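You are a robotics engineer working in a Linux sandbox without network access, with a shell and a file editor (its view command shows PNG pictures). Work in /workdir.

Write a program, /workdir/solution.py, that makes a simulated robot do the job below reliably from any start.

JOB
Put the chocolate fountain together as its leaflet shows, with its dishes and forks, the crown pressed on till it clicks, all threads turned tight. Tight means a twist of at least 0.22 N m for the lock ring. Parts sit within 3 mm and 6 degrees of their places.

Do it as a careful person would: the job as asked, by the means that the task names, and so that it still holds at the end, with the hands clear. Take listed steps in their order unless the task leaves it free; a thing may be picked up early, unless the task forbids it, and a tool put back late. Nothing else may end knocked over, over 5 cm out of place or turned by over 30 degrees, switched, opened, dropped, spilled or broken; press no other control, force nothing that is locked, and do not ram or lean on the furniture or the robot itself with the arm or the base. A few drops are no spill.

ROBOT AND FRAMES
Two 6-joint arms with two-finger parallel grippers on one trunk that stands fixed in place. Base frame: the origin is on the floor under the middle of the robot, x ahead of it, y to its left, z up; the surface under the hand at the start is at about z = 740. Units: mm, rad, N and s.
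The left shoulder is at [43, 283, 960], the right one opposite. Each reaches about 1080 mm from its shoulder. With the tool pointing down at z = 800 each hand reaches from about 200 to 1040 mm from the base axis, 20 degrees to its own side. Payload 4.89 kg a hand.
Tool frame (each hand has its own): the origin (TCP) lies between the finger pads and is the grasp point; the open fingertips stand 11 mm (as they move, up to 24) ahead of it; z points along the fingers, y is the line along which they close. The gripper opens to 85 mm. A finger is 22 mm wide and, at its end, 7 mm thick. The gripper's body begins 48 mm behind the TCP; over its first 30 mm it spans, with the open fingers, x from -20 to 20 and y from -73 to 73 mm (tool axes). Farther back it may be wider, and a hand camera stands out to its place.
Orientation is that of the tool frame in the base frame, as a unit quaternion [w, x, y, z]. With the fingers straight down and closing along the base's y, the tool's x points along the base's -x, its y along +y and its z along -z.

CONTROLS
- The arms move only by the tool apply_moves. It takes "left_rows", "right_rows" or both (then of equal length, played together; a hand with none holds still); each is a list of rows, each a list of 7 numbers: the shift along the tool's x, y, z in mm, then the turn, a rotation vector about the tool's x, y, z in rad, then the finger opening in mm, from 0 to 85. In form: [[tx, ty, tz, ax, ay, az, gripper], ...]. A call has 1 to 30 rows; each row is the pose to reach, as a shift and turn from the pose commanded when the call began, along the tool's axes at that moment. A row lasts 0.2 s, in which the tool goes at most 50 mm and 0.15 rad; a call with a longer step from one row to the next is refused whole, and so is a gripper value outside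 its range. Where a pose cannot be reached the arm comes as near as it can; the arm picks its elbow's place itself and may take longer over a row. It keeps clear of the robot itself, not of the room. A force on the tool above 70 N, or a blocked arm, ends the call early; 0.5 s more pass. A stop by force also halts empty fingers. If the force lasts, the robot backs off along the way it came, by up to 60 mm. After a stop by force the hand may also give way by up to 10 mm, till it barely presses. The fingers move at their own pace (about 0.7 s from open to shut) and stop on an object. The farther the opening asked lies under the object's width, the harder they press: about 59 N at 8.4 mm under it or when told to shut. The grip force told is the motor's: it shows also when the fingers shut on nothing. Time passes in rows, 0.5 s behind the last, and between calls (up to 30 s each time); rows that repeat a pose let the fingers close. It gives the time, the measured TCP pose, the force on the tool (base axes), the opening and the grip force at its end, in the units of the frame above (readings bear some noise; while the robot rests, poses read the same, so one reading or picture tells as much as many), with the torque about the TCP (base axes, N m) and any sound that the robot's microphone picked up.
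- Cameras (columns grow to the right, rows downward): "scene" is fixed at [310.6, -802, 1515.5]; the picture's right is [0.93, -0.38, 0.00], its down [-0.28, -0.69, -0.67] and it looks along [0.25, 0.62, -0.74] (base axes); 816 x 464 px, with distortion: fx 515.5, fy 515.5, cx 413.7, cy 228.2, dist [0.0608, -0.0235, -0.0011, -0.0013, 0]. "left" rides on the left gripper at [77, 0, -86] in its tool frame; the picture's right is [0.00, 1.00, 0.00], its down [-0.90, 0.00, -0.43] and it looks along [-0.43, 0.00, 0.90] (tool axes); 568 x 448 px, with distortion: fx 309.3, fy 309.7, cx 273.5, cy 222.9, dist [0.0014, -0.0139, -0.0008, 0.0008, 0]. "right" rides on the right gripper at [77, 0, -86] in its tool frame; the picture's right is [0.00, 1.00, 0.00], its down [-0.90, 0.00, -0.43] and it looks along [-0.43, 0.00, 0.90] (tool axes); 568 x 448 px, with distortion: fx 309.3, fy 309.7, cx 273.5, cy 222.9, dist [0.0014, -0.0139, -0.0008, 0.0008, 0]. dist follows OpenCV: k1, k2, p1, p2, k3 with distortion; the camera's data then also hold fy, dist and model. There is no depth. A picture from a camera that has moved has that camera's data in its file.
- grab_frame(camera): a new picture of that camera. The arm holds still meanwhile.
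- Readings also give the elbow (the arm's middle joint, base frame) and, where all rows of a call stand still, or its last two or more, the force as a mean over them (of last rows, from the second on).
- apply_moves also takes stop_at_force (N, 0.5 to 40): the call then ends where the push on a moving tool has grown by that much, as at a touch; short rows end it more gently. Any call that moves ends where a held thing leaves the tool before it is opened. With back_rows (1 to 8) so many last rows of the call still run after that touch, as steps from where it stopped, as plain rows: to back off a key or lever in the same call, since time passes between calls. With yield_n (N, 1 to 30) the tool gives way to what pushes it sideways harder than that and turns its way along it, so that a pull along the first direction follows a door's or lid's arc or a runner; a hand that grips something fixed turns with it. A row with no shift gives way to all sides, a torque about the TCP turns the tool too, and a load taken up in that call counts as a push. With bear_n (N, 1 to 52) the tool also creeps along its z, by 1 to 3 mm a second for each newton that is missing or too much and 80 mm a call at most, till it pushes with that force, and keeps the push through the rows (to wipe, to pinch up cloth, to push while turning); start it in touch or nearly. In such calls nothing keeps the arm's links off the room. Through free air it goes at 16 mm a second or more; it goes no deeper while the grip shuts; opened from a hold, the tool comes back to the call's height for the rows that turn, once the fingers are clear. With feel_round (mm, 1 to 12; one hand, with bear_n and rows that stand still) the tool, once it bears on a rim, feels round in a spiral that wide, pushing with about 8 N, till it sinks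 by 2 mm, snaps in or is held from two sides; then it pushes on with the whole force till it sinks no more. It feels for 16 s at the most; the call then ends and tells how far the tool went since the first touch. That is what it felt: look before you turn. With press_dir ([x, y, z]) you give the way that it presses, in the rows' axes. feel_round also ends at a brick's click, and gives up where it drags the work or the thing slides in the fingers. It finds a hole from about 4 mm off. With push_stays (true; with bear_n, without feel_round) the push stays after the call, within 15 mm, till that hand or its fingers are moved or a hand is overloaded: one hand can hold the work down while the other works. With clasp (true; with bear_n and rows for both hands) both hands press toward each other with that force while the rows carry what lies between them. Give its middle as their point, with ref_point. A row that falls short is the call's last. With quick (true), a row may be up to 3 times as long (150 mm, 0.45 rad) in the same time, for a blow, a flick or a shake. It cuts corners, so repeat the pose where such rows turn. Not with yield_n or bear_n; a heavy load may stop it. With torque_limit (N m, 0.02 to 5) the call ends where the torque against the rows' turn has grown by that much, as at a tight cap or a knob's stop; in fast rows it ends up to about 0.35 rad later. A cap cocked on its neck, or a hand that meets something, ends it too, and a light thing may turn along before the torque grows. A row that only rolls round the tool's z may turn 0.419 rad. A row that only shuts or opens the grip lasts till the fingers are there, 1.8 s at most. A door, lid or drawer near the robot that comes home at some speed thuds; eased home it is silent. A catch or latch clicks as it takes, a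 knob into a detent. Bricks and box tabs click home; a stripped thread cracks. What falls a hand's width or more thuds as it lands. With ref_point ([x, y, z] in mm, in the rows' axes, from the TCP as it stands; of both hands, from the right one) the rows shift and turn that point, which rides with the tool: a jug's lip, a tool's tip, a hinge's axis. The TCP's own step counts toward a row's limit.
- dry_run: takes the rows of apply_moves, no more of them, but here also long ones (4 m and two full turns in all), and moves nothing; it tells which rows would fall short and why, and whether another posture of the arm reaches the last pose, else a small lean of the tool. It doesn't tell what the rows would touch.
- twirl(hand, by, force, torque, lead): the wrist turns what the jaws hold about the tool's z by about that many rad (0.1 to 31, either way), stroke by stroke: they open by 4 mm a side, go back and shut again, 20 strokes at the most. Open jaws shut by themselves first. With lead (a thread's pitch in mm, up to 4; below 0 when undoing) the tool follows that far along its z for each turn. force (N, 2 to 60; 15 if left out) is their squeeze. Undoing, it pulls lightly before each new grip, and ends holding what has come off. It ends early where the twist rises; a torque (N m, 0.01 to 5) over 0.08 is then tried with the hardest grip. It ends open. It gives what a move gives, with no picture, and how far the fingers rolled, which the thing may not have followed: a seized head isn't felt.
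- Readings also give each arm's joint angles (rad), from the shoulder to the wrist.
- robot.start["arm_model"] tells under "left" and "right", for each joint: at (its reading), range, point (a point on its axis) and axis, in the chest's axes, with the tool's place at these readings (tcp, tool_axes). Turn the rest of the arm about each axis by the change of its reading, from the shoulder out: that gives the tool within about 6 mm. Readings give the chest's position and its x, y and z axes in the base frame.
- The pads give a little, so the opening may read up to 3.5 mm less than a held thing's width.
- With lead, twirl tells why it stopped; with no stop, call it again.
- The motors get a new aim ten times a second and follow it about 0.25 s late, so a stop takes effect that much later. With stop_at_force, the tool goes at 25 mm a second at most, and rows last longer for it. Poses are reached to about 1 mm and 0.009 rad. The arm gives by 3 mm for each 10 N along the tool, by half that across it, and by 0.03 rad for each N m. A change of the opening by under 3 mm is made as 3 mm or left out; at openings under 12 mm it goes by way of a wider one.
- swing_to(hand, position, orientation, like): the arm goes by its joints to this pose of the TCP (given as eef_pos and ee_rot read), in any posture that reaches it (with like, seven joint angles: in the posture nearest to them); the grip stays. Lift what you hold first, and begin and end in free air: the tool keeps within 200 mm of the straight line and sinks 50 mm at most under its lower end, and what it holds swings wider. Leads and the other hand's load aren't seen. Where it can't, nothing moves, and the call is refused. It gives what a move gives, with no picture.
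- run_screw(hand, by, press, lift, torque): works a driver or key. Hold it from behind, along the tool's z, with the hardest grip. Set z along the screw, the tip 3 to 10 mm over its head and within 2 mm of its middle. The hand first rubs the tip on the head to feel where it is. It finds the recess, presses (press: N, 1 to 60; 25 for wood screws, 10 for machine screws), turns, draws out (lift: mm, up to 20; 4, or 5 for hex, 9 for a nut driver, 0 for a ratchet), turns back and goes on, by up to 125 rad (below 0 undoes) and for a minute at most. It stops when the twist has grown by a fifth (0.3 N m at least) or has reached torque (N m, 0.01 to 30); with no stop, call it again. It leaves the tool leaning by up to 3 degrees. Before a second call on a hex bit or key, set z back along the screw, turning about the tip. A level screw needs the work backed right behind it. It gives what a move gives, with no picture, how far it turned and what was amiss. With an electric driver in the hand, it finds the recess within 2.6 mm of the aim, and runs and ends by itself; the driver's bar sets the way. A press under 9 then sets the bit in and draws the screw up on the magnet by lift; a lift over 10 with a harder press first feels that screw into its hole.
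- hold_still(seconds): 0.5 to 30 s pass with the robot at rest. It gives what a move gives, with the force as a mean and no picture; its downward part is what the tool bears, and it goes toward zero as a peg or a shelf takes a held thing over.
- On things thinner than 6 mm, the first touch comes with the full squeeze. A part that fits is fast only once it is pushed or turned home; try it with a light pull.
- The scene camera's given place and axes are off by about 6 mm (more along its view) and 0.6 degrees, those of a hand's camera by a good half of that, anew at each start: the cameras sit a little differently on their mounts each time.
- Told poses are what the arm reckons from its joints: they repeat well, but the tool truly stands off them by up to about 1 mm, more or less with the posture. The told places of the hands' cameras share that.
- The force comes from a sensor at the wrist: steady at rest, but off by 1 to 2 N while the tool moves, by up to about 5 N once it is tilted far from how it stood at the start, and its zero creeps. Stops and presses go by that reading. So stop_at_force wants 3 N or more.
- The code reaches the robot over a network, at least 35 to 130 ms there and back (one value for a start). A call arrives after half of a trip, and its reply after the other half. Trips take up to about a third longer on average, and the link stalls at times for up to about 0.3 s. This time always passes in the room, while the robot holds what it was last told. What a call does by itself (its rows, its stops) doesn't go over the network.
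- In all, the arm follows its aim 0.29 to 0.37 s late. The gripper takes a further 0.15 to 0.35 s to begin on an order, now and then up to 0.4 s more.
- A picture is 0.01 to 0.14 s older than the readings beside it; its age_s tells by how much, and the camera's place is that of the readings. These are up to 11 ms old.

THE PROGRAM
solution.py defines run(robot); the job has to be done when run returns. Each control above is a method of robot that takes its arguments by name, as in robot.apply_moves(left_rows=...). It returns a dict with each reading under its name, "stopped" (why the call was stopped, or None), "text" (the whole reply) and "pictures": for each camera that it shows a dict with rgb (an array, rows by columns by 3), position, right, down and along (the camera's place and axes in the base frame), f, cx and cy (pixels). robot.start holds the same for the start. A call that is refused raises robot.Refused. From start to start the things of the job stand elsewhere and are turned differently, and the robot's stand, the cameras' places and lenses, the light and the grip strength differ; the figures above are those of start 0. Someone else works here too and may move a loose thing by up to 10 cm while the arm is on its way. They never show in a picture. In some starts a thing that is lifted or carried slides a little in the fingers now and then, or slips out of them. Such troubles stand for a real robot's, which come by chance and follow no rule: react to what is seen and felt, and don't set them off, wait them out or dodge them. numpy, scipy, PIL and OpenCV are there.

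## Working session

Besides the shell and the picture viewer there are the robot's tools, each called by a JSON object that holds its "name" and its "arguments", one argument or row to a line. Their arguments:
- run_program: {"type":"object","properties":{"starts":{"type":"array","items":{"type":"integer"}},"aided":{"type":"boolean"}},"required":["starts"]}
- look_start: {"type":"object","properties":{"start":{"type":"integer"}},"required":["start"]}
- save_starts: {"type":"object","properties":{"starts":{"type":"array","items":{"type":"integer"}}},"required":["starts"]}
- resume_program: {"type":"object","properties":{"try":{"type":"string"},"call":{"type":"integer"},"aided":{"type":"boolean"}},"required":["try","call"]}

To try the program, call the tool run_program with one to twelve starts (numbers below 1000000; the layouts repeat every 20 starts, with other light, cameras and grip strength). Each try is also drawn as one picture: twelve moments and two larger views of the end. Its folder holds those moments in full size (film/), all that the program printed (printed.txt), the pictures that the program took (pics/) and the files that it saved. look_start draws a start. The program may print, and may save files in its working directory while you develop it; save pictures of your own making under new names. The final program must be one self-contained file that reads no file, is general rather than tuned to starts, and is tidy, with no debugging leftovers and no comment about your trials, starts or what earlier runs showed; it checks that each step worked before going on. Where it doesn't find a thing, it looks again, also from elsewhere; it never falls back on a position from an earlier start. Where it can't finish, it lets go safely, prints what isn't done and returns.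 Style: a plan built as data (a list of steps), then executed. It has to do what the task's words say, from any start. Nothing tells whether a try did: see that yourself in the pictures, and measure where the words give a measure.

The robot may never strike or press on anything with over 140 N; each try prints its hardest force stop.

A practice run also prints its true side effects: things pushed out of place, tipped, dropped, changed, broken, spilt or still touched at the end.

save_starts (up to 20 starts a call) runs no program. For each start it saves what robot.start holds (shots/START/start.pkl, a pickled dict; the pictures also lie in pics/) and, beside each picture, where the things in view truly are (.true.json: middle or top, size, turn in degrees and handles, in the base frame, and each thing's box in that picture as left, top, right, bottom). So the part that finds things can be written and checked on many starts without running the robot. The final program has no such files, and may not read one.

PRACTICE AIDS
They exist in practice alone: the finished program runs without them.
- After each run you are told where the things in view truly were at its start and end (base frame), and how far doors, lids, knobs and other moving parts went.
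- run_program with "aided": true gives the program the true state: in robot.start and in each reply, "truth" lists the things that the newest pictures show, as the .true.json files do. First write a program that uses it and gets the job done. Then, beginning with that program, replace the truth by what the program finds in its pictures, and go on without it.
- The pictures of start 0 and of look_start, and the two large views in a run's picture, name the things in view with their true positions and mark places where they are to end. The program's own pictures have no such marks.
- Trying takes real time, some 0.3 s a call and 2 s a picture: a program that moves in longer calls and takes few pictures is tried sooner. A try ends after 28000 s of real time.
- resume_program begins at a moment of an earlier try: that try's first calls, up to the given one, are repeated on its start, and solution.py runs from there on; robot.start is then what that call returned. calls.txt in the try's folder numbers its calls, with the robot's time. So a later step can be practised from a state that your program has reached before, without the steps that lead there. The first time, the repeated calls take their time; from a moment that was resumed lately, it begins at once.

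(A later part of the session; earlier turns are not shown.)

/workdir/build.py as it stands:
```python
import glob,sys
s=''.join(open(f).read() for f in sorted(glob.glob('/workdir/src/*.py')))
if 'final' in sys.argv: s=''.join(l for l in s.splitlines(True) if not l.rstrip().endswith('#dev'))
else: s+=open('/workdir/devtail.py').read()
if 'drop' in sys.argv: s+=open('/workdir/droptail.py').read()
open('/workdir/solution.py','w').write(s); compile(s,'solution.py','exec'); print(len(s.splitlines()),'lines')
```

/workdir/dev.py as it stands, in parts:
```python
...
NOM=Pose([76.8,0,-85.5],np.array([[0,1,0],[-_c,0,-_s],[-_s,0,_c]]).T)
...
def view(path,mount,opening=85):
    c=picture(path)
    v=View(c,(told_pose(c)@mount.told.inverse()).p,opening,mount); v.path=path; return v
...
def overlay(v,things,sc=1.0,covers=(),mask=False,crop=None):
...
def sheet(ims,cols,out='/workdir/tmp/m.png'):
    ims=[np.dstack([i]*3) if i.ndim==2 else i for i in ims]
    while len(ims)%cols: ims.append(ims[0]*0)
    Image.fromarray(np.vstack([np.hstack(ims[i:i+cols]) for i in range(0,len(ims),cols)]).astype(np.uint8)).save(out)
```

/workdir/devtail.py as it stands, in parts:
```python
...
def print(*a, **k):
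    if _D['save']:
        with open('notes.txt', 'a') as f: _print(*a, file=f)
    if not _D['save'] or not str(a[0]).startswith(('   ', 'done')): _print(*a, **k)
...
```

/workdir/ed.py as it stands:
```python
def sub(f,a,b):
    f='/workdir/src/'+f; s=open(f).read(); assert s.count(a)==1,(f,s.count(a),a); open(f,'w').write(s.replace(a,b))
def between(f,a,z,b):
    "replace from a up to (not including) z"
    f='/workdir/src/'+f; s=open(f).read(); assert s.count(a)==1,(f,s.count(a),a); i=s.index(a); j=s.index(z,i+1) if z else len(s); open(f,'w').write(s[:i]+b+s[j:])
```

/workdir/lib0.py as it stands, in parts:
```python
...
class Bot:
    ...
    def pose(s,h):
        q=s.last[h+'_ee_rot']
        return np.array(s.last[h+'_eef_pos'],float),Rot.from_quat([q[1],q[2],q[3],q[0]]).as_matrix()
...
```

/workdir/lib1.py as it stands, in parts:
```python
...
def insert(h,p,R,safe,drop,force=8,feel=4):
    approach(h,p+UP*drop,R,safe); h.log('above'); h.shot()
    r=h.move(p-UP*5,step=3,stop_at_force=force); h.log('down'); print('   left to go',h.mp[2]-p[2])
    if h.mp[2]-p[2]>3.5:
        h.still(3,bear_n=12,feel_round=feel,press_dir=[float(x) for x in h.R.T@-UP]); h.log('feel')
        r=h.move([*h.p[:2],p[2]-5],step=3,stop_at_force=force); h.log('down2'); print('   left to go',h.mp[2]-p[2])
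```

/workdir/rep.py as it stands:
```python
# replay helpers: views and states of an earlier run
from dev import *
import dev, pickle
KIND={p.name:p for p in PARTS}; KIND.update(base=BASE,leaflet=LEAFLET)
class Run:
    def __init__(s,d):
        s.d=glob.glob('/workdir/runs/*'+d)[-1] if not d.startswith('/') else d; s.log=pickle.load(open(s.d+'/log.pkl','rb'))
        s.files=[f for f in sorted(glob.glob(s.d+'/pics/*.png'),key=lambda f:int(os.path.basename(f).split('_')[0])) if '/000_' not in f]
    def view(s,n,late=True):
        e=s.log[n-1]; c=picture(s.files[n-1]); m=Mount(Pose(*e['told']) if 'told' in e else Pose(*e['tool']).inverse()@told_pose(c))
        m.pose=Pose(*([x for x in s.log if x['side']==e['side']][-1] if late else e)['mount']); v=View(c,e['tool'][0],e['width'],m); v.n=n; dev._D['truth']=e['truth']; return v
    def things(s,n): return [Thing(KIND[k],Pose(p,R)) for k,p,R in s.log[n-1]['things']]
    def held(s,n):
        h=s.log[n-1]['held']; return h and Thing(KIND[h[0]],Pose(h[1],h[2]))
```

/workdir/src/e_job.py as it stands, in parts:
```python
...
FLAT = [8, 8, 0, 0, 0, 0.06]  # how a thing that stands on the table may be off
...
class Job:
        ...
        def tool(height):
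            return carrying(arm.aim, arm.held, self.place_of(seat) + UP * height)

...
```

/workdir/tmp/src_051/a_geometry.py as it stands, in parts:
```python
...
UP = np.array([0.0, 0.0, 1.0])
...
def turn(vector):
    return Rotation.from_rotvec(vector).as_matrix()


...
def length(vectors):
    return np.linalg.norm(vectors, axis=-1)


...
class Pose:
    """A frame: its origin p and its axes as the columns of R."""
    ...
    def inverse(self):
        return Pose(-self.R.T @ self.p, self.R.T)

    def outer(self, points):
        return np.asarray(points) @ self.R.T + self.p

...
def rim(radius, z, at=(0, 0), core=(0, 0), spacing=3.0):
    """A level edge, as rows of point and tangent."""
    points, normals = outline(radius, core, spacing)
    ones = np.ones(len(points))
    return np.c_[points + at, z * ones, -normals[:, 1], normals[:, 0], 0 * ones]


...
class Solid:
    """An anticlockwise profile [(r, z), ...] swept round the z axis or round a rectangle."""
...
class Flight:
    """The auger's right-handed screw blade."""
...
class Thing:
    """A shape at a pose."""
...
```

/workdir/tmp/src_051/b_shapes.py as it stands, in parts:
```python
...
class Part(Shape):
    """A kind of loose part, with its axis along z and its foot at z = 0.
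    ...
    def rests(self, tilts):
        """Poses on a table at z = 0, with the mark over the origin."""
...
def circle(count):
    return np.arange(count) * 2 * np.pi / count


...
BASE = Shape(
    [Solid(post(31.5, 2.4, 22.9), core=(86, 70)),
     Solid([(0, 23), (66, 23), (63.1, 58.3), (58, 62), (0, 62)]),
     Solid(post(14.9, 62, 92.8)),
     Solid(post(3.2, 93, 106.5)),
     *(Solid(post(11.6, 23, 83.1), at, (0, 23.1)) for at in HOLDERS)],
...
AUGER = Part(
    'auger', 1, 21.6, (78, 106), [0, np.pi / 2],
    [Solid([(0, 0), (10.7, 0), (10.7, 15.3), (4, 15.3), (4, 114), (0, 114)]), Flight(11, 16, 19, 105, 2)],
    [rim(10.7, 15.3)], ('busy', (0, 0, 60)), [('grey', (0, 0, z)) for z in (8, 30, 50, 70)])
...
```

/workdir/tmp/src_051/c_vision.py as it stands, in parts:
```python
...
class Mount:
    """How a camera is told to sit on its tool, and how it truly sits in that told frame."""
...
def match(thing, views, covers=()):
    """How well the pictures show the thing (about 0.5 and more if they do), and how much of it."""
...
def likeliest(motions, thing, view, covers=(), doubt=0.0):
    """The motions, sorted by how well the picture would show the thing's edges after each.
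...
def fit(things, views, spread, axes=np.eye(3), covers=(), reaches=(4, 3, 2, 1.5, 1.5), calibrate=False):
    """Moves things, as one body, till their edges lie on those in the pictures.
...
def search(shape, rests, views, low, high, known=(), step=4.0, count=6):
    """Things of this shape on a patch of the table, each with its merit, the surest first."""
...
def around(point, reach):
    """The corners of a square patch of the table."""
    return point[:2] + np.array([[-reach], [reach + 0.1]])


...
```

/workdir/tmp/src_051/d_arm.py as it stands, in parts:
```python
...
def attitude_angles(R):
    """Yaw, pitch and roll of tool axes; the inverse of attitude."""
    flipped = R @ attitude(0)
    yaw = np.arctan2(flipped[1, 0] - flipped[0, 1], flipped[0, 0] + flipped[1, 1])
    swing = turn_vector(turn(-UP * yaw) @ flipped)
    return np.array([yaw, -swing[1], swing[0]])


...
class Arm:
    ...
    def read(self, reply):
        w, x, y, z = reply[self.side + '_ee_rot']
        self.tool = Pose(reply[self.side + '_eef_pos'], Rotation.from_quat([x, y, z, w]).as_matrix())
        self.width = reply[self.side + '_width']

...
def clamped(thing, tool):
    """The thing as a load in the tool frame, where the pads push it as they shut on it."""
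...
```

{"name": "run_program", "arguments": {
  "starts": [414,419],
  "aided": true
}}

```text
start 414: the program ran to its end; ended at 820 s after 300 calls; force stops 0; side effects: none; picture: runs/053_start414/film.png
truly, at the start (base frame, mm): fountain base middle [651.0, 13.0, 794.0], turned -98.0 degrees; dip dish middle [804.0, -302.0, 757.0], turned -73.0 degrees; dip dish middle [586.0, -454.0, 757.0], turned -30.0 degrees; steel basin middle [601.0, 248.0, 756.0], turned -89.0 degrees; plastic auger middle [758.0, 231.0, 797.0], turned -52.0 degrees; steel tower middle [839.0, 211.0, 806.0], turned 39.0 degrees; large tier middle [866.0, 318.0, 757.0], turned -90.0 degrees; medium tier middle [402.0, -171.0, 756.0], turned 22.0 degrees; small tier middle [810.0, -186.0, 755.0], turned -16.0 degrees; dipping fork middle [524.0, -207.0, 746.0], turned 154.0 degrees; dipping fork middle [621.0, -215.0, 746.0], turned 167.0 degrees; dipping fork middle [679.0, -221.0, 746.0], turned 178.0 degrees; dipping fork middle [728.0, -217.0, 746.0], turned 169.0 degrees; lock ring middle [773.0, -410.0, 747.0], turned -80.0 degrees; fountain crown middle [908.0, -380.0, 752.0], turned -16.0 degrees; short red candle middle [646.0, 416.0, 771.0], turned -90.0 degrees
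truly, at the end (base frame, mm): fountain base middle [651.0, 13.0, 794.0], turned -98.0 degrees; dip dish middle [572.0, -60.0, 773.0], turned -43.0 degrees; dip dish middle [595.0, 104.0, 773.0], turned -60.0 degrees; steel basin middle [650.0, 13.0, 818.0], turned -90.0 degrees; plastic auger middle [651.0, 13.0, 891.0], turned -52.0 degrees; steel tower middle [651.0, 13.0, 885.0], turned 39.0 degrees; large tier middle [651.0, 13.0, 858.0], turned -89.0 degrees; medium tier middle [651.0, 13.0, 889.0], turned 52.0 degrees; small tier middle [651.0, 13.0, 918.0], turned -16.0 degrees; dipping fork middle [702.0, 101.0, 834.0], turned -42.0 degrees; dipping fork middle [743.0, 94.0, 834.0], turned -45.0 degrees; dipping fork middle [675.0, -86.0, 834.0], turned 27.0 degrees; dipping fork middle [716.0, -92.0, 834.0], turned 18.0 degrees; lock ring middle [651.0, 13.0, 812.0], turned -77.0 degrees; fountain crown middle [651.0, 13.0, 953.0], turned -14.0 degrees
  the basin slipped out of the fingers
  the fork does not go onto its seat

start 419: the program ran to its end; ended at 749 s after 263 calls; force stops 0; side effects: none; picture: runs/053_start419/film.png
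truly, at the start (base frame, mm): fountain base middle [650.0, 30.0, 794.0], turned -89.0 degrees; dip dish middle [452.0, -112.0, 757.0], turned -6.0 degrees; dip dish middle [504.0, -441.0, 757.0], turned -130.0 degrees; steel basin middle [671.0, 250.0, 756.0], turned -84.0 degrees; plastic auger middle [855.0, 105.0, 797.0], turned -128.0 degrees; steel tower middle [814.0, -11.0, 806.0], turned -132.0 degrees; large tier middle [923.0, 250.0, 757.0], turned 100.0 degrees; medium tier middle [811.0, -154.0, 756.0], turned -90.0 degrees; small tier middle [937.0, -462.0, 755.0], turned -129.0 degrees; dipping fork middle [542.0, -218.0, 746.0], turned -154.0 degrees; dipping fork middle [618.0, -176.0, 746.0], turned 167.0 degrees; dipping fork middle [677.0, -174.0, 746.0], turned 173.0 degrees; dipping fork middle [728.0, -206.0, 746.0], turned -172.0 degrees; lock ring middle [669.0, -502.0, 747.0], turned 118.0 degrees; fountain crown middle [793.0, -273.0, 752.0], turned -44.0 degrees; candle cup middle [578.0, 383.0, 753.0], turned 0.0 degrees
truly, at the end (base frame, mm): fountain base middle [649.0, 29.0, 794.0], turned -89.0 degrees; dip dish middle [582.0, -54.0, 773.0], turned 12.0 degrees; dip dish middle [580.0, 111.0, 773.0], turned -144.0 degrees; steel basin middle [650.0, 29.0, 818.0], turned -81.0 degrees; plastic auger middle [649.0, 30.0, 891.0], turned -128.0 degrees; steel tower middle [650.0, 30.0, 885.0], turned -133.0 degrees; large tier middle [650.0, 30.0, 858.0], turned 101.0 degrees; medium tier middle [650.0, 30.0, 889.0], turned -90.0 degrees; small tier middle [649.0, 29.0, 918.0], turned -112.0 degrees; dipping fork middle [730.0, -64.0, 834.0], turned 25.0 degrees; dipping fork middle [688.0, -64.0, 834.0], turned 30.0 degrees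; dipping fork middle [686.0, 124.0, 834.0], turned -24.0 degrees; dipping fork middle [728.0, 124.0, 834.0], turned -24.0 degrees; lock ring middle [649.0, 29.0, 812.0], turned -165.0 degrees; fountain crown middle [650.0, 30.0, 953.0], turned -44.0 degrees
```

```bash
cd /workdir && grep -n "does not go" -B22 -A22 runs/053_start414/notes.txt | cut -c1-260; grep -n calibrated runs/053_start419/notes.txt
```

```text
200-    sight fork 0.36 [ 0.1 -0.4 -0. ] [(0.36, array([ 0.1, -0.4,  0. ]))] | err [ 0.2 -0.2  0.3] tilt 90 90.0 #74
201-    grip 12.6 12.6 [-0.8  0.3  0.2]
202-    load [0.56, 0.48, 0.56, 0.56, 0.54] moved [-1.5  0.7  2.1] [-0.2 -0.   0.3] | err [0.1 0.  0.5] tilt 3 0.3 #75
203-    fountain 0.68 0.05 [-0.2  0.5  0. ] -0.1
204-    load [0.57, 0.55, 0.47, 0.54, 0.49] moved [ 0.2  0.2 -0.2] [-0.1 -0.   0.1] | err [-0.5  0.6  0.3] tilt 3 0.4 #76
205-    fountain 0.68 0.06 [0.  0.1 0. ] -0.1
206-    said t=684 [693.7 -98.8 934.4] w 12.6 F [-5.4, 2.3, 4.1] ['stopped in row 6 (right hand): the force on the tool changed by as much as was asked; ']
207-    down [ 0.8 -0.4 56.2]
208-    down [ 0.8 -0.4 56.2]
209-    down [ 0.8 -0.4 56.2]
210-    down [ 0.8 -0.4 56.2]
211-    down [ 0.8 -0.4 56.2]
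212-    down [ 0.8 -0.4 56.2]
213-    load [0.58, 0.56, 0.47, 0.57, 0.56] moved [ 0.1 -0.3 -0.1] [ 0.1  0.  -0.2] | err [-0.1  0.1  0.1] tilt 3 0.1 #77
214-    fountain 0.62 0.05 [ 0.2 -0.   0. ] 0.0
215-    said t=692 [694.2 -98.2 934.6] w 12.6 F [-5.3, 2.6, 5.3] ['stopped in row 5 (right hand): the force on the tool changed by as much as was asked; ']
216-    down [-0.   0.1 56.2]
217-    down [-0.   0.1 56.2]
218-    down [-0.   0.1 56.2]
219-    down [-0.   0.1 56.2]
220-    down [-0.   0.1 56.2]
221-    down [-0.   0.1 56.2]
222:  the fork does not go onto its seat
223-    put down 0.05 [ 528.  -292.5  769.8] [-1.3 -0.6  0. ] 1.57
224-    said t=705 [ 528.5 -293.2  768.1] w 12.6 F [-0.8, 1.4, 3.0] ['stopped in row 16 (right hand): the force on the tool changed by as much as was asked; ']
225-    found fork 0.38 [ 514.8 -250.9  746.3] 1.57 | err [-0.2  0.1  0.3] tilt 90 90.0
226-    choice 0.29 right [ 514.8 -250.9  746.3] [-1.3 -0.8 -0. ]
227-    sight fork 0.4 [ 0.3  0.2 -0. ] [(0.33, array([ 0.9, -1.7,  0. ]))] | err [0.1 0.3 0.3] tilt 90 90.0 #80
228-    sight fork 0.37 [-0.1  0.1 -0. ] [(0.37, array([-0.1, -0. , -0. ]))] | err [-0.   0.3  0.3] tilt 90 90.0 #81
229-    grip 12.6 12.6 [0.  0.5 0.1]
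230-    load [0.51, 0.48, 0.49, 0.41, 0.36] moved [-0.6  0.1  0.8] [ 0. -0. -0.] | err [0.2 0.1 0. ] tilt 0 0.2 #82
231-    fountain 0.62 0.11 [-0.2 -0.   0. ] -0.0
232-    said t=751 [697.4 -97.7 881.1] w 12.6 F [-4.9, 1.7, 4.9] ['stopped in row 18 (right hand): the force on the tool changed by as much as was asked; ']
233-    down [ 0.8 -0.5  0.1]
234-    down [ 0.8 -0.5  0.1]
235-    down [ 0.8 -0.5  0.1]
236-    down [ 0.8 -0.5  0.1]
237-    down [ 0.8 -0.5  0.1]
238-    down [ 0.8 -0.5  0.1]
239-    check fork [0.51, 0.51] [ 0.4  0.1 -0.7] 0.2 | err [ 0.9  1.  -0.7] tilt 0 0.2 #83
240-done: fork 3 into its holder
241-    choice 0.38 right [ 678.2 -220.1  746.3] [-1.6 -0.8  0. ]
242-    sight fork 0.39 [ 0.3 -0.8 -0. ] [(0.39, array([ 0.3, -0.8,  0. ]))] | err [-0.4  0.1  0.3] tilt 90 90.0 #84
243-    sight fork 0.37 [ 0.4 -0.2 -0. ] [(0.37, array([ 0.4, -0.2,  0. ]))] | err [-0.  -0.1  0.3] tilt 90 90.0 #85
244-    grip 12.6 12.6 [-0.5  0.9 -0.1]
8:    calibrated (0.6013748404533348, 6.720280249031349) [650.2  30.3 740. ] [-6.3  2.9 -5.8]
15:    calibrated (0.6511880759985252, 5.642676878030086) [649.4  31.1 740. ] [-1.7  1.   0.7]
```

```bash
cd /workdir && cat > tmp/aug414.py <<'E'
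import sys; sys.path.insert(0,'/workdir')
from dev import *
d='/workdir/runs/052_start414/pics/'
F=[f for f in sorted(glob.glob(d+'*_left.png')) if '/000_' not in f]
m=Mount(NOM); V=[view(f,m) for f in F[:8]]
b=Thing(BASE,Pose([651,13,740],turn(UP*np.radians(-98))))
fit([b],V,FLAT,reaches=(24,24,16,16,10,6,4,3,2,1.5,1.5),calibrate=True); print(b.pose.p,m.pose.p)
ims=[]
for n,w in ((132,43),(137,21),(141,21),(167,43),(171,21)):
    v=view(d+f'{n}_left.png',m,w); print(n,v.tool.p,np.round(attitude_angles(v.tool.R),2))
    a=v.rgb[120:400,200:350]; ims.append(cv2.resize(a,None,fx=2.5,fy=2.5,interpolation=cv2.INTER_CUBIC)[::-1,::-1])
    if n==132:
        r=search(AUGER,list(AUGER.rests([0])),[v],*around(np.array([758,231.]),20),step=2,count=3); t=r[0][1]; print([(round(s,2),x.pose.p) for s,x in r])
        load=clamped(t,v.tool); print(load.pose.p,load.pose.axis)
    if n in(137,141):
        start=v.tool@load.pose; out=[]
        for dz in range(-12,13,2):
          for spin in (0,):
            t2=Thing(AUGER,start@Pose([0,0,dz],turn(UP*spin))); fit([t2],[v],[1.5,1,1,.012,.015,.012],v.tool.R); out.append((round(match(t2,[v])[0],2),dz,(t2.pose.p-start.p).round(1).tolist()))
        print(*out,sep='\n')
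sheet(ims,5)
E
python3 tmp/aug414.py
```

```text
[650.3  12.7 740. ] [0.3 1.4 7. ]
132 [756.9 230.3 842.1] [ 0. -0.  0.]
[(0.27, array([757.2, 230.3, 740. ])), (0.08, array([776.6, 232.8, 740. ]))]
[ -0.7  -0.  102.1] [ 0.  0. -1.]
137 [649.5  12.6 975.4] [ 0. -0.  0.]
(0.31, -12, [-1.6, 0.3, -12.6])
(0.17, -10, [-0.2, 0.3, -9.8])
(0.26, -8, [1.3, 0.6, -7.9])
(0.29, -6, [1.2, 0.4, -5.9])
(0.41, -4, [0.2, 0.4, -3.4])
(0.4, -2, [-0.1, 0.4, -2.3])
(0.36, 0, [-1.0, 0.4, 0.2])
(0.35, 2, [-1.3, 0.4, 1.5])
(0.31, 4, [-2.0, 0.3, 3.5])
(0.19, 6, [1.7, 0.6, 6.2])
(0.18, 8, [1.2, 0.5, 8.1])
(0.17, 10, [0.8, 0.3, 10.1])
(0.3, 12, [-0.1, 0.3, 12.8])
141 [648.1  13.  979.3] [ 0.  0. -0.]
(0.29, -12, [-1.5, 0.3, -12.6])
(0.18, -10, [0.5, 0.3, -9.5])
(0.26, -8, [1.5, 0.3, -8.0])
(0.27, -6, [1.4, 0.3, -5.9])
(0.41, -4, [0.3, 0.3, -3.3])
(0.41, -2, [-0.0, 0.3, -2.2])
(0.39, 0, [-0.6, 0.3, -0.3])
(0.36, 2, [-1.4, 0.2, 1.8])
(0.33, 4, [-1.8, 0.2, 3.2])
(0.17, 6, [1.3, 0.5, 6.2])
(0.18, 8, [1.3, 0.4, 7.9])
(0.19, 10, [0.9, 0.2, 9.9])
(0.32, 12, [-0.1, 0.2, 12.7])
167 [488.5 249.7 841.6] [-0. -0. -0.]
171 [650.9  13.1 974.8] [-0.  0. -0.]
```

View /workdir/tmp/m.png

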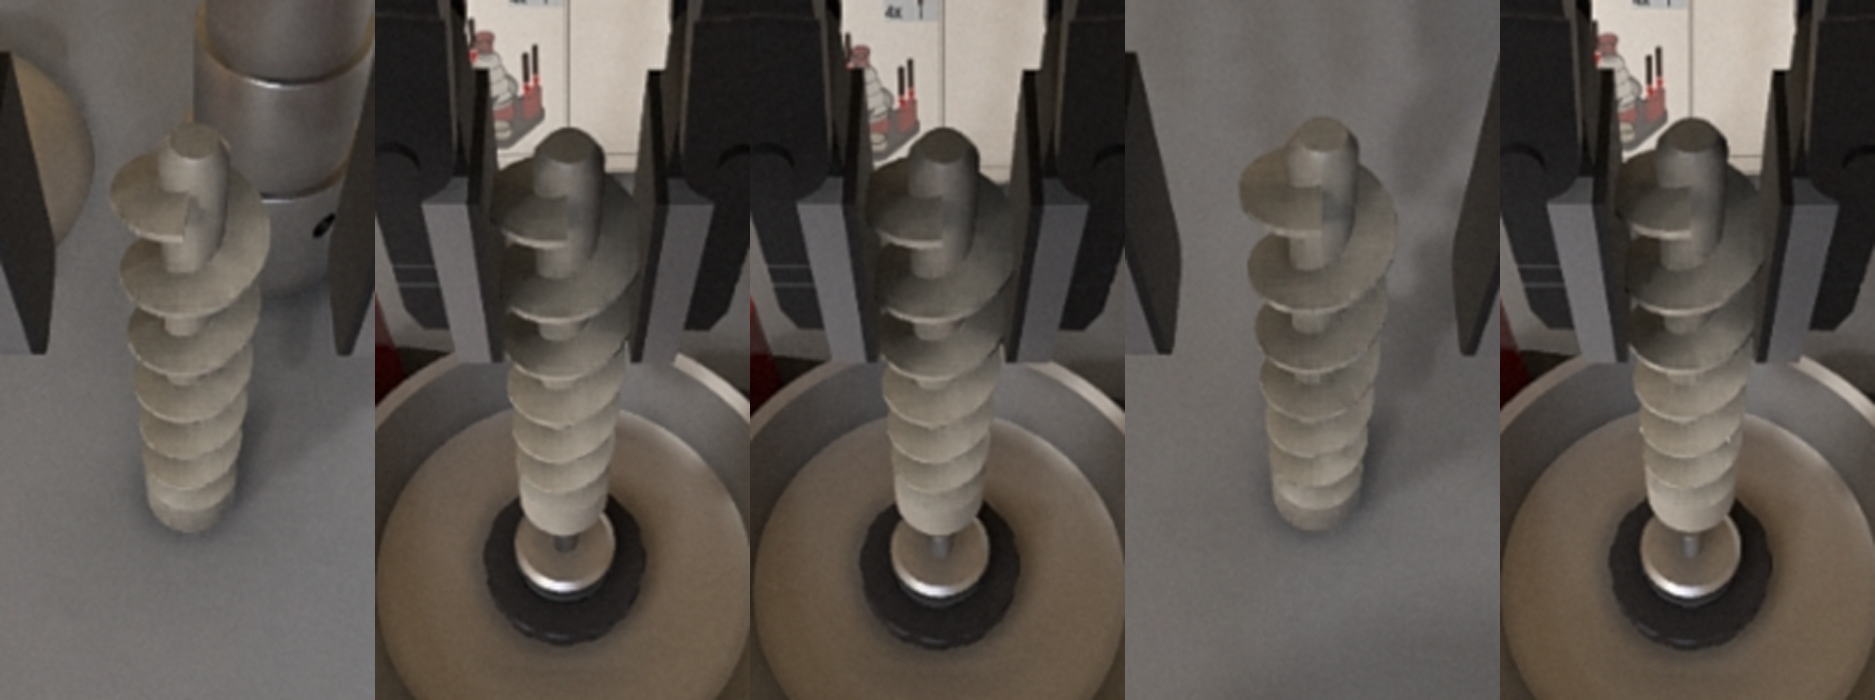

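```bash
cd /workdir && cat > tmp/augtest.py <<'E'
import sys; sys.path.insert(0,'/workdir')
from rep import *
from multiprocessing import Pool
def sight(view,load,free):
    part,start=load.shape,view.tool@load.pose
    pads,doubt=view.tool@Pose([0,0,12]),0.003
    slides=[pads@Pose([x,0,z],turn([0,swing,0]))@pads.inverse() for x,z,swing in itertools.product(range(-12,13,2),range(-8,17,2),np.arange(-0.36,0.37,0.03))]
    found=[]
    for slide in [Pose()]+likeliest(slides,Thing(part,start),view,doubt=doubt)[:4]:
        thing=Thing(part,slide@start)
        if free: fit([thing],[view],[1.5,1.5,1,.015,.015,free],start.R)
        else: fit([thing],[view],[1.5,1,1,.012,.015,.012],view.tool.R)
        ends=np.outer([0,part.height],UP)
        shift=length(thing.pose.outer(ends)-start.outer(ends)).max() if free else length(thing.pose.outer(part.hull)-start.outer(part.hull)).max()
        found.append((match(thing,[view])[0]-doubt*shift+0.02*(not found),shift,thing))
    return max(found,key=lambda e:e[0])
def one(d):
    try: r=Run(d)
    except Exception: return ''
    E=[e for e in r.log if e['held'] and e['held'][0]=='auger' and e['truth']]
    if not E or len(r.files)<len(r.log): return ''
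    e=E[0]; t=[t for t in e['truth'] if t['name']=='plastic auger']
    if not t: return ''
    v=r.view(e['n']); load=r.held(e['n']); out=d[-12:]+f' tilt {t[0]["tilt"]}'
    for free in (0,0.3):
        q,s,th=sight(v,load,free); out+=f' | {q:.2f} '+' '.join(f'{x:5.1f}' for x in th.middle-t[0]['centre'])+f' lean {np.degrees(th.pose.lean):.1f}'
    return out
with Pool(2) as p:
    for o in p.imap(one,sorted(d for d in glob.glob('/workdir/runs/0*') if os.path.exists(d+'/log.pkl') and d[14:17]>='018')):
        if o: print(o,flush=True)
E
time OMP_NUM_THREADS=1 python3 tmp/augtest.py
```

```text
040_start384 tilt 1 | 0.45   0.4   0.6  -0.1 lean 0.5 | 0.45   0.5   0.6  -0.3 lean 0.5
040_start387 tilt 1 | 0.42   0.2  -0.7  -0.4 lean 0.2 | 0.42   0.2  -0.7  -0.5 lean 0.2
040_start388 tilt 0 | 0.40  -0.6  -0.3   0.2 lean 0.2 | 0.39  -0.4  -0.3   0.2 lean 0.1
044_start312 tilt 0 | 0.38  -0.3   0.7   0.5 lean 0.8 | 0.39  -0.2   0.9   0.6 lean 0.8
044_start353 tilt 0 | 0.36  -1.2  -0.7  -0.3 lean 0.5 | 0.35  -1.1  -0.7  -0.3 lean 0.4
044_start384 tilt 1 | 0.42  -0.7  -0.1   0.4 lean 0.4 | 0.44  -0.7  -0.1   0.4 lean 0.4
047_start320 tilt 0 | 0.38   0.6   0.5  -0.8 lean 0.5 | 0.37   0.5   0.5  -0.8 lean 0.5
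047_start321 tilt 1 | 0.41  -0.6   1.1  -1.2 lean 0.7 | 0.40  -0.8   0.9  -1.3 lean 0.8
047_start325 tilt 1 | 0.41  -0.5   0.4   0.2 lean 0.4 | 0.41  -0.4   0.4  -0.1 lean 0.4
049_start326 tilt 0 | 0.34  -0.7   0.7  -0.3 lean 0.2 | 0.35  -0.7   0.8  -0.2 lean 0.1
049_start327 tilt 0 | 0.40  -0.0  -0.4   0.4 lean 0.1 | 0.41   0.0  -0.4   0.4 lean 0.1
049_start329 tilt 1 | 0.49  -0.2   0.7  -1.1 lean 1.0 | 0.46  -0.3   0.7  -1.0 lean 1.1
053_start414 tilt 0 | 0.40   1.9   0.3  -4.1 lean 0.7 | 0.39   1.9   0.3  -4.0 lean 0.7
053_start419 tilt 0 | 0.43   0.7   0.2   0.6 lean 0.2 | 0.41   0.6   0.2   0.5 lean 0.1
real	0m17.068s
user	0m27.137s
sys	0m1.464s
```

```bash
cd /workdir && grep -n "done: lock ring turned tight" -A16 runs/053_start414/notes.txt | cut -c1-250; cat > tmp/aug2.py <<'E'
import sys; sys.path.insert(0,'/workdir')
from rep import *
r=Run('053_start414'); e=[e for e in r.log if e['held'] and e['held'][0]=='auger'][0]
t=[t for t in e['truth'] if t['name']=='plastic auger'][0]; print(t)
v=r.view(e['n']); load=r.held(e['n']); start=v.tool@load.pose
print('start err',Thing(AUGER,start).middle-t['centre'], 'spin',np.degrees(np.arctan2(start.R[1,0],start.R[0,0])))
true=Pose(np.array(t['centre'])-UP*57,start.R); ims=[]
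res=[]
for spin in circle(12):
    th=Thing(AUGER,true@Pose(R=turn(UP*spin))); q0=match(th,[v])[0]; fit([th],[v],[1.5,1.5,1,.015,.015,.3],start.R)
    print(round(np.degrees(spin)),round(q0,2),round(match(th,[v])[0],2),th.middle-t['centre'],round(np.degrees(np.arctan2(th.pose.R[1,0],th.pose.R[0,0])))); res.append((match(th,[v])[0],th))
bad=Thing(AUGER,start+np.array([1.5,0,-4])); fit([bad],[v],[1.5,1,1,.012,.015,.012],v.tool.R)
sheet([overlay(v,[x],4,crop=900)[:,250:650] for x in (Thing(AUGER,start),bad,max(res,key=lambda e:e[0])[1])],3)
E
python3 tmp/aug2.py
```

```text
94:done: lock ring turned tight
95-    choice 0.45 left [757.4 231.  797. ] [ 0. -0. -0.]
96-    sight auger 0.25 [-0.2  0.1 -0. ] [(0.25, array([0.3, 0. , 0. ]))] | err [-0.8  0.1 -0. ] tilt 0 0.0 #39
97-    sight auger 0.29 [0.2 0.1 0. ] [(0.28, array([0.2, 0.1, 0. ]))] | err [-0.6  0.1 -0. ] tilt 0 0.0 #40
98-    grip 21.1 22.0 [-0.7  0.3 -0.4]
99-    load [0.38, 0.39, 0.36, 0.4, 0.33] moved [-0.9  0.1  3.8] [0.3 0.8 0. ] | err [ 1.9  0.3 -4.1] tilt 0 0.7 #41
100-    fountain 0.6 0.49 [-0.1  0.4 -0. ] 0.0
101-    load [0.42, 0.4, 0.39, 0.34, 0.36] moved [ 0.1 -0.1 -0. ] [0.1 0.  0. ] | err [ 1.   1.2 -4. ] tilt 1 0.1 #42
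102-    fountain 0.58 0.48 [ 0.  0. -0.] 0.0
103-    down [ 1.3 -0.  -3.4]
104-    check auger [0.38, 0.38] [ 0.   0.2 -0.1] 0.1 | err [-0.3  0.6 -0.1] tilt 0 0.1 #43
105-done: auger onto the drive pin
106-    choice 0.37 left [838.6 210.6 805.8] [ 0. -0.  0.]
107-    sight tower 0.28 [-0.1  0.2 -0. ] [(0.28, array([-0.1,  0.2,  0. ]))] | err [-0.5 -0.1 -0.2] tilt 0 0.0 #44
108-    sight tower 0.29 [-0.2 -0.2 -0. ] [(0.28, array([-0.2, -0.2,  0. ]))] | err [-0.7 -0.4 -0.2] tilt 0 0.0 #45
109-    grip 29.6 29.7 [-0.1  0.4 -0.8]
110-    load [0.41, 0.39, 0.39, 0.33, 0.33] moved [-0.8 -0.4  0.1] [ 0.3 -0.3 -0. ] | err [ 0.2  0.3 -0.4] tilt 0 0.4 #46
{'name': 'plastic auger', 'centre': [650.0, 13.0, 930.0], 'size': [22.0, 22.0, 114.0], 'yaw': -52.0, 'tilt': 0, 'foot_top_z': [873.0, 987.0]}
start err [ 0.2 -0.1 -0.3] spin -31.72790190067648
0 0.35 0.37 [-0.1  0.3  0.1] -33
30 0.28 0.37 [0.4 0.3 0.1] -6
60 0.23 0.37 [0.9 0.3 0.2] 18
90 0.24 0.25 [-0.2  0.2 -0.1] 65
120 0.24 0.26 [-0.2  0.2  0.1] 86
150 0.23 0.23 [-0.2  0.3  0.1] 118
180 0.21 0.2 [-0.1 -0.2 -0.1] 146
210 0.21 0.21 [-0.   0.3  0. ] 175
240 0.18 0.33 [-1.2  0.2 -0.2] -144
270 0.21 0.38 [-0.9  0.2 -0.5] -114
300 0.26 0.37 [-0.5  0.3 -0.7] -88
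330 0.32 0.38 [-0.4  0.3 -0.4] -62
```

View /workdir/tmp/m.png

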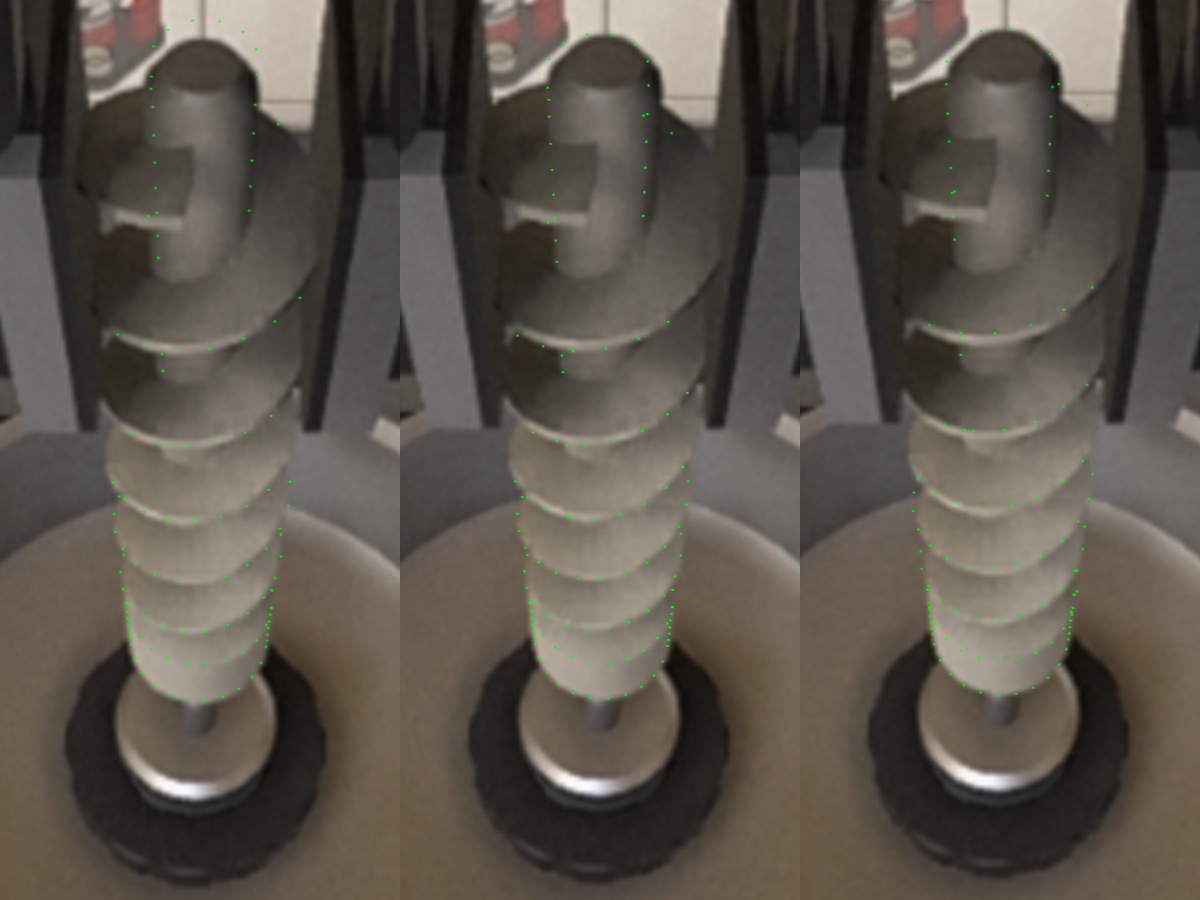

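```bash
cd /workdir && cat > tmp/augtest2.py <<'E'
exec(open('/workdir/tmp/augtest.py').read().split('def one')[0])
def model(rt,zc,hi=105,top=114):
    return Part('auger',1,21.6,(78,106),[0,np.pi/2],[Solid([(0,0),(10.7,0),(10.7,15.3),(4,15.3),(4,zc),(rt,top),(0,top)]),Flight(11,16,19,hi,2)],[rim(10.7,15.3)]+([rim(rt,top,spacing=1.5)] if hi==105.01 else []),('busy',(0,0,60)))
M={'old':AUGER,'3/112':model(3,112),'3/112r':model(3,112,105.01),'2.5/111':model(2.5,111),'2.5/111r':model(2.5,111,105.01),'3/110':model(3,110)}
def one(d):
    try: r=Run(d)
    except Exception: return
    E=[e for e in r.log if e['held'] and e['held'][0]=='auger' and e['truth']]
    if not E or len(r.files)<len(r.log): return
    e=E[0]; t=[t for t in e['truth'] if t['name']=='plastic auger']
    if not t: return
    v=r.view(e['n']); load=r.held(e['n']); out=[]
    for k,p in M.items():
        q,s,th=sight(v,Thing(p,load.pose),0); out.append([q,*(th.middle-t[0]['centre'])])
    return d[-12:],out
with Pool(2) as p: R=[o for o in p.imap(one,sorted(d for d in glob.glob('/workdir/runs/0*') if os.path.exists(d+'/log.pkl') and d[14:17]>='018')) if o]
A=np.array([o[1] for o in R]); np.set_printoptions(precision=2)
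for i,k in enumerate(M): print(k,'q',A[:,i,0].mean().round(3),'mean',A[:,i,1:].mean(0),'max',np.abs(A[:,i,1:]).max(0),'414',A[-2,i])
E
time OMP_NUM_THREADS=1 python3 tmp/augtest2.py
```

```text
old q 0.406 mean [-0.07  0.21 -0.43] max [1.95 1.09 4.07] 414 [ 0.4   1.95  0.3  -4.07]
3/112 q 0.407 mean [-0.04  0.18 -0.42] max [1.87 0.91 3.88] 414 [ 0.41  1.87  0.32 -3.88]
3/112r q 0.392 mean [-0.09  0.1  -0.29] max [1.06 0.93 1.16] 414 [ 0.42  0.42  0.19 -1.11]
2.5/111 q 0.408 mean [-0.27  0.2   0.02] max [1.3  0.75 0.79] 414 [ 0.42  0.19  0.33 -0.48]
2.5/111r q 0.375 mean [-0.28  0.31  0.28] max [1.28 2.59 4.45] 414 [ 0.39  0.29  0.3  -0.8 ]
3/110 q 0.409 mean [-0.06  0.2  -0.41] max [1.92 0.89 3.98] 414 [ 0.4   1.92  0.3  -3.98]
real	0m40.861s
user	1m8.934s
sys	0m3.757s
```

```bash
cd /workdir && python3 - <<'E'
from ed import *
sub('b_shapes.py','''    [Solid([(0, 0), (10.7, 0), (10.7, 15.3), (4, 15.3), (4, 114), (0, 114)]), Flight(11, 16, 19, 105, 2)],''','''    [Solid([(0, 0), (10.7, 0), (10.7, 15.3), (4, 15.3), (4, 111), (2.5, 114), (0, 114)]), Flight(11, 16, 19, 105, 2)],''')
E
python3 build.py; awk 'length>120' src/*.py | grep -v '#dev'
```

```text
1911 lines
```

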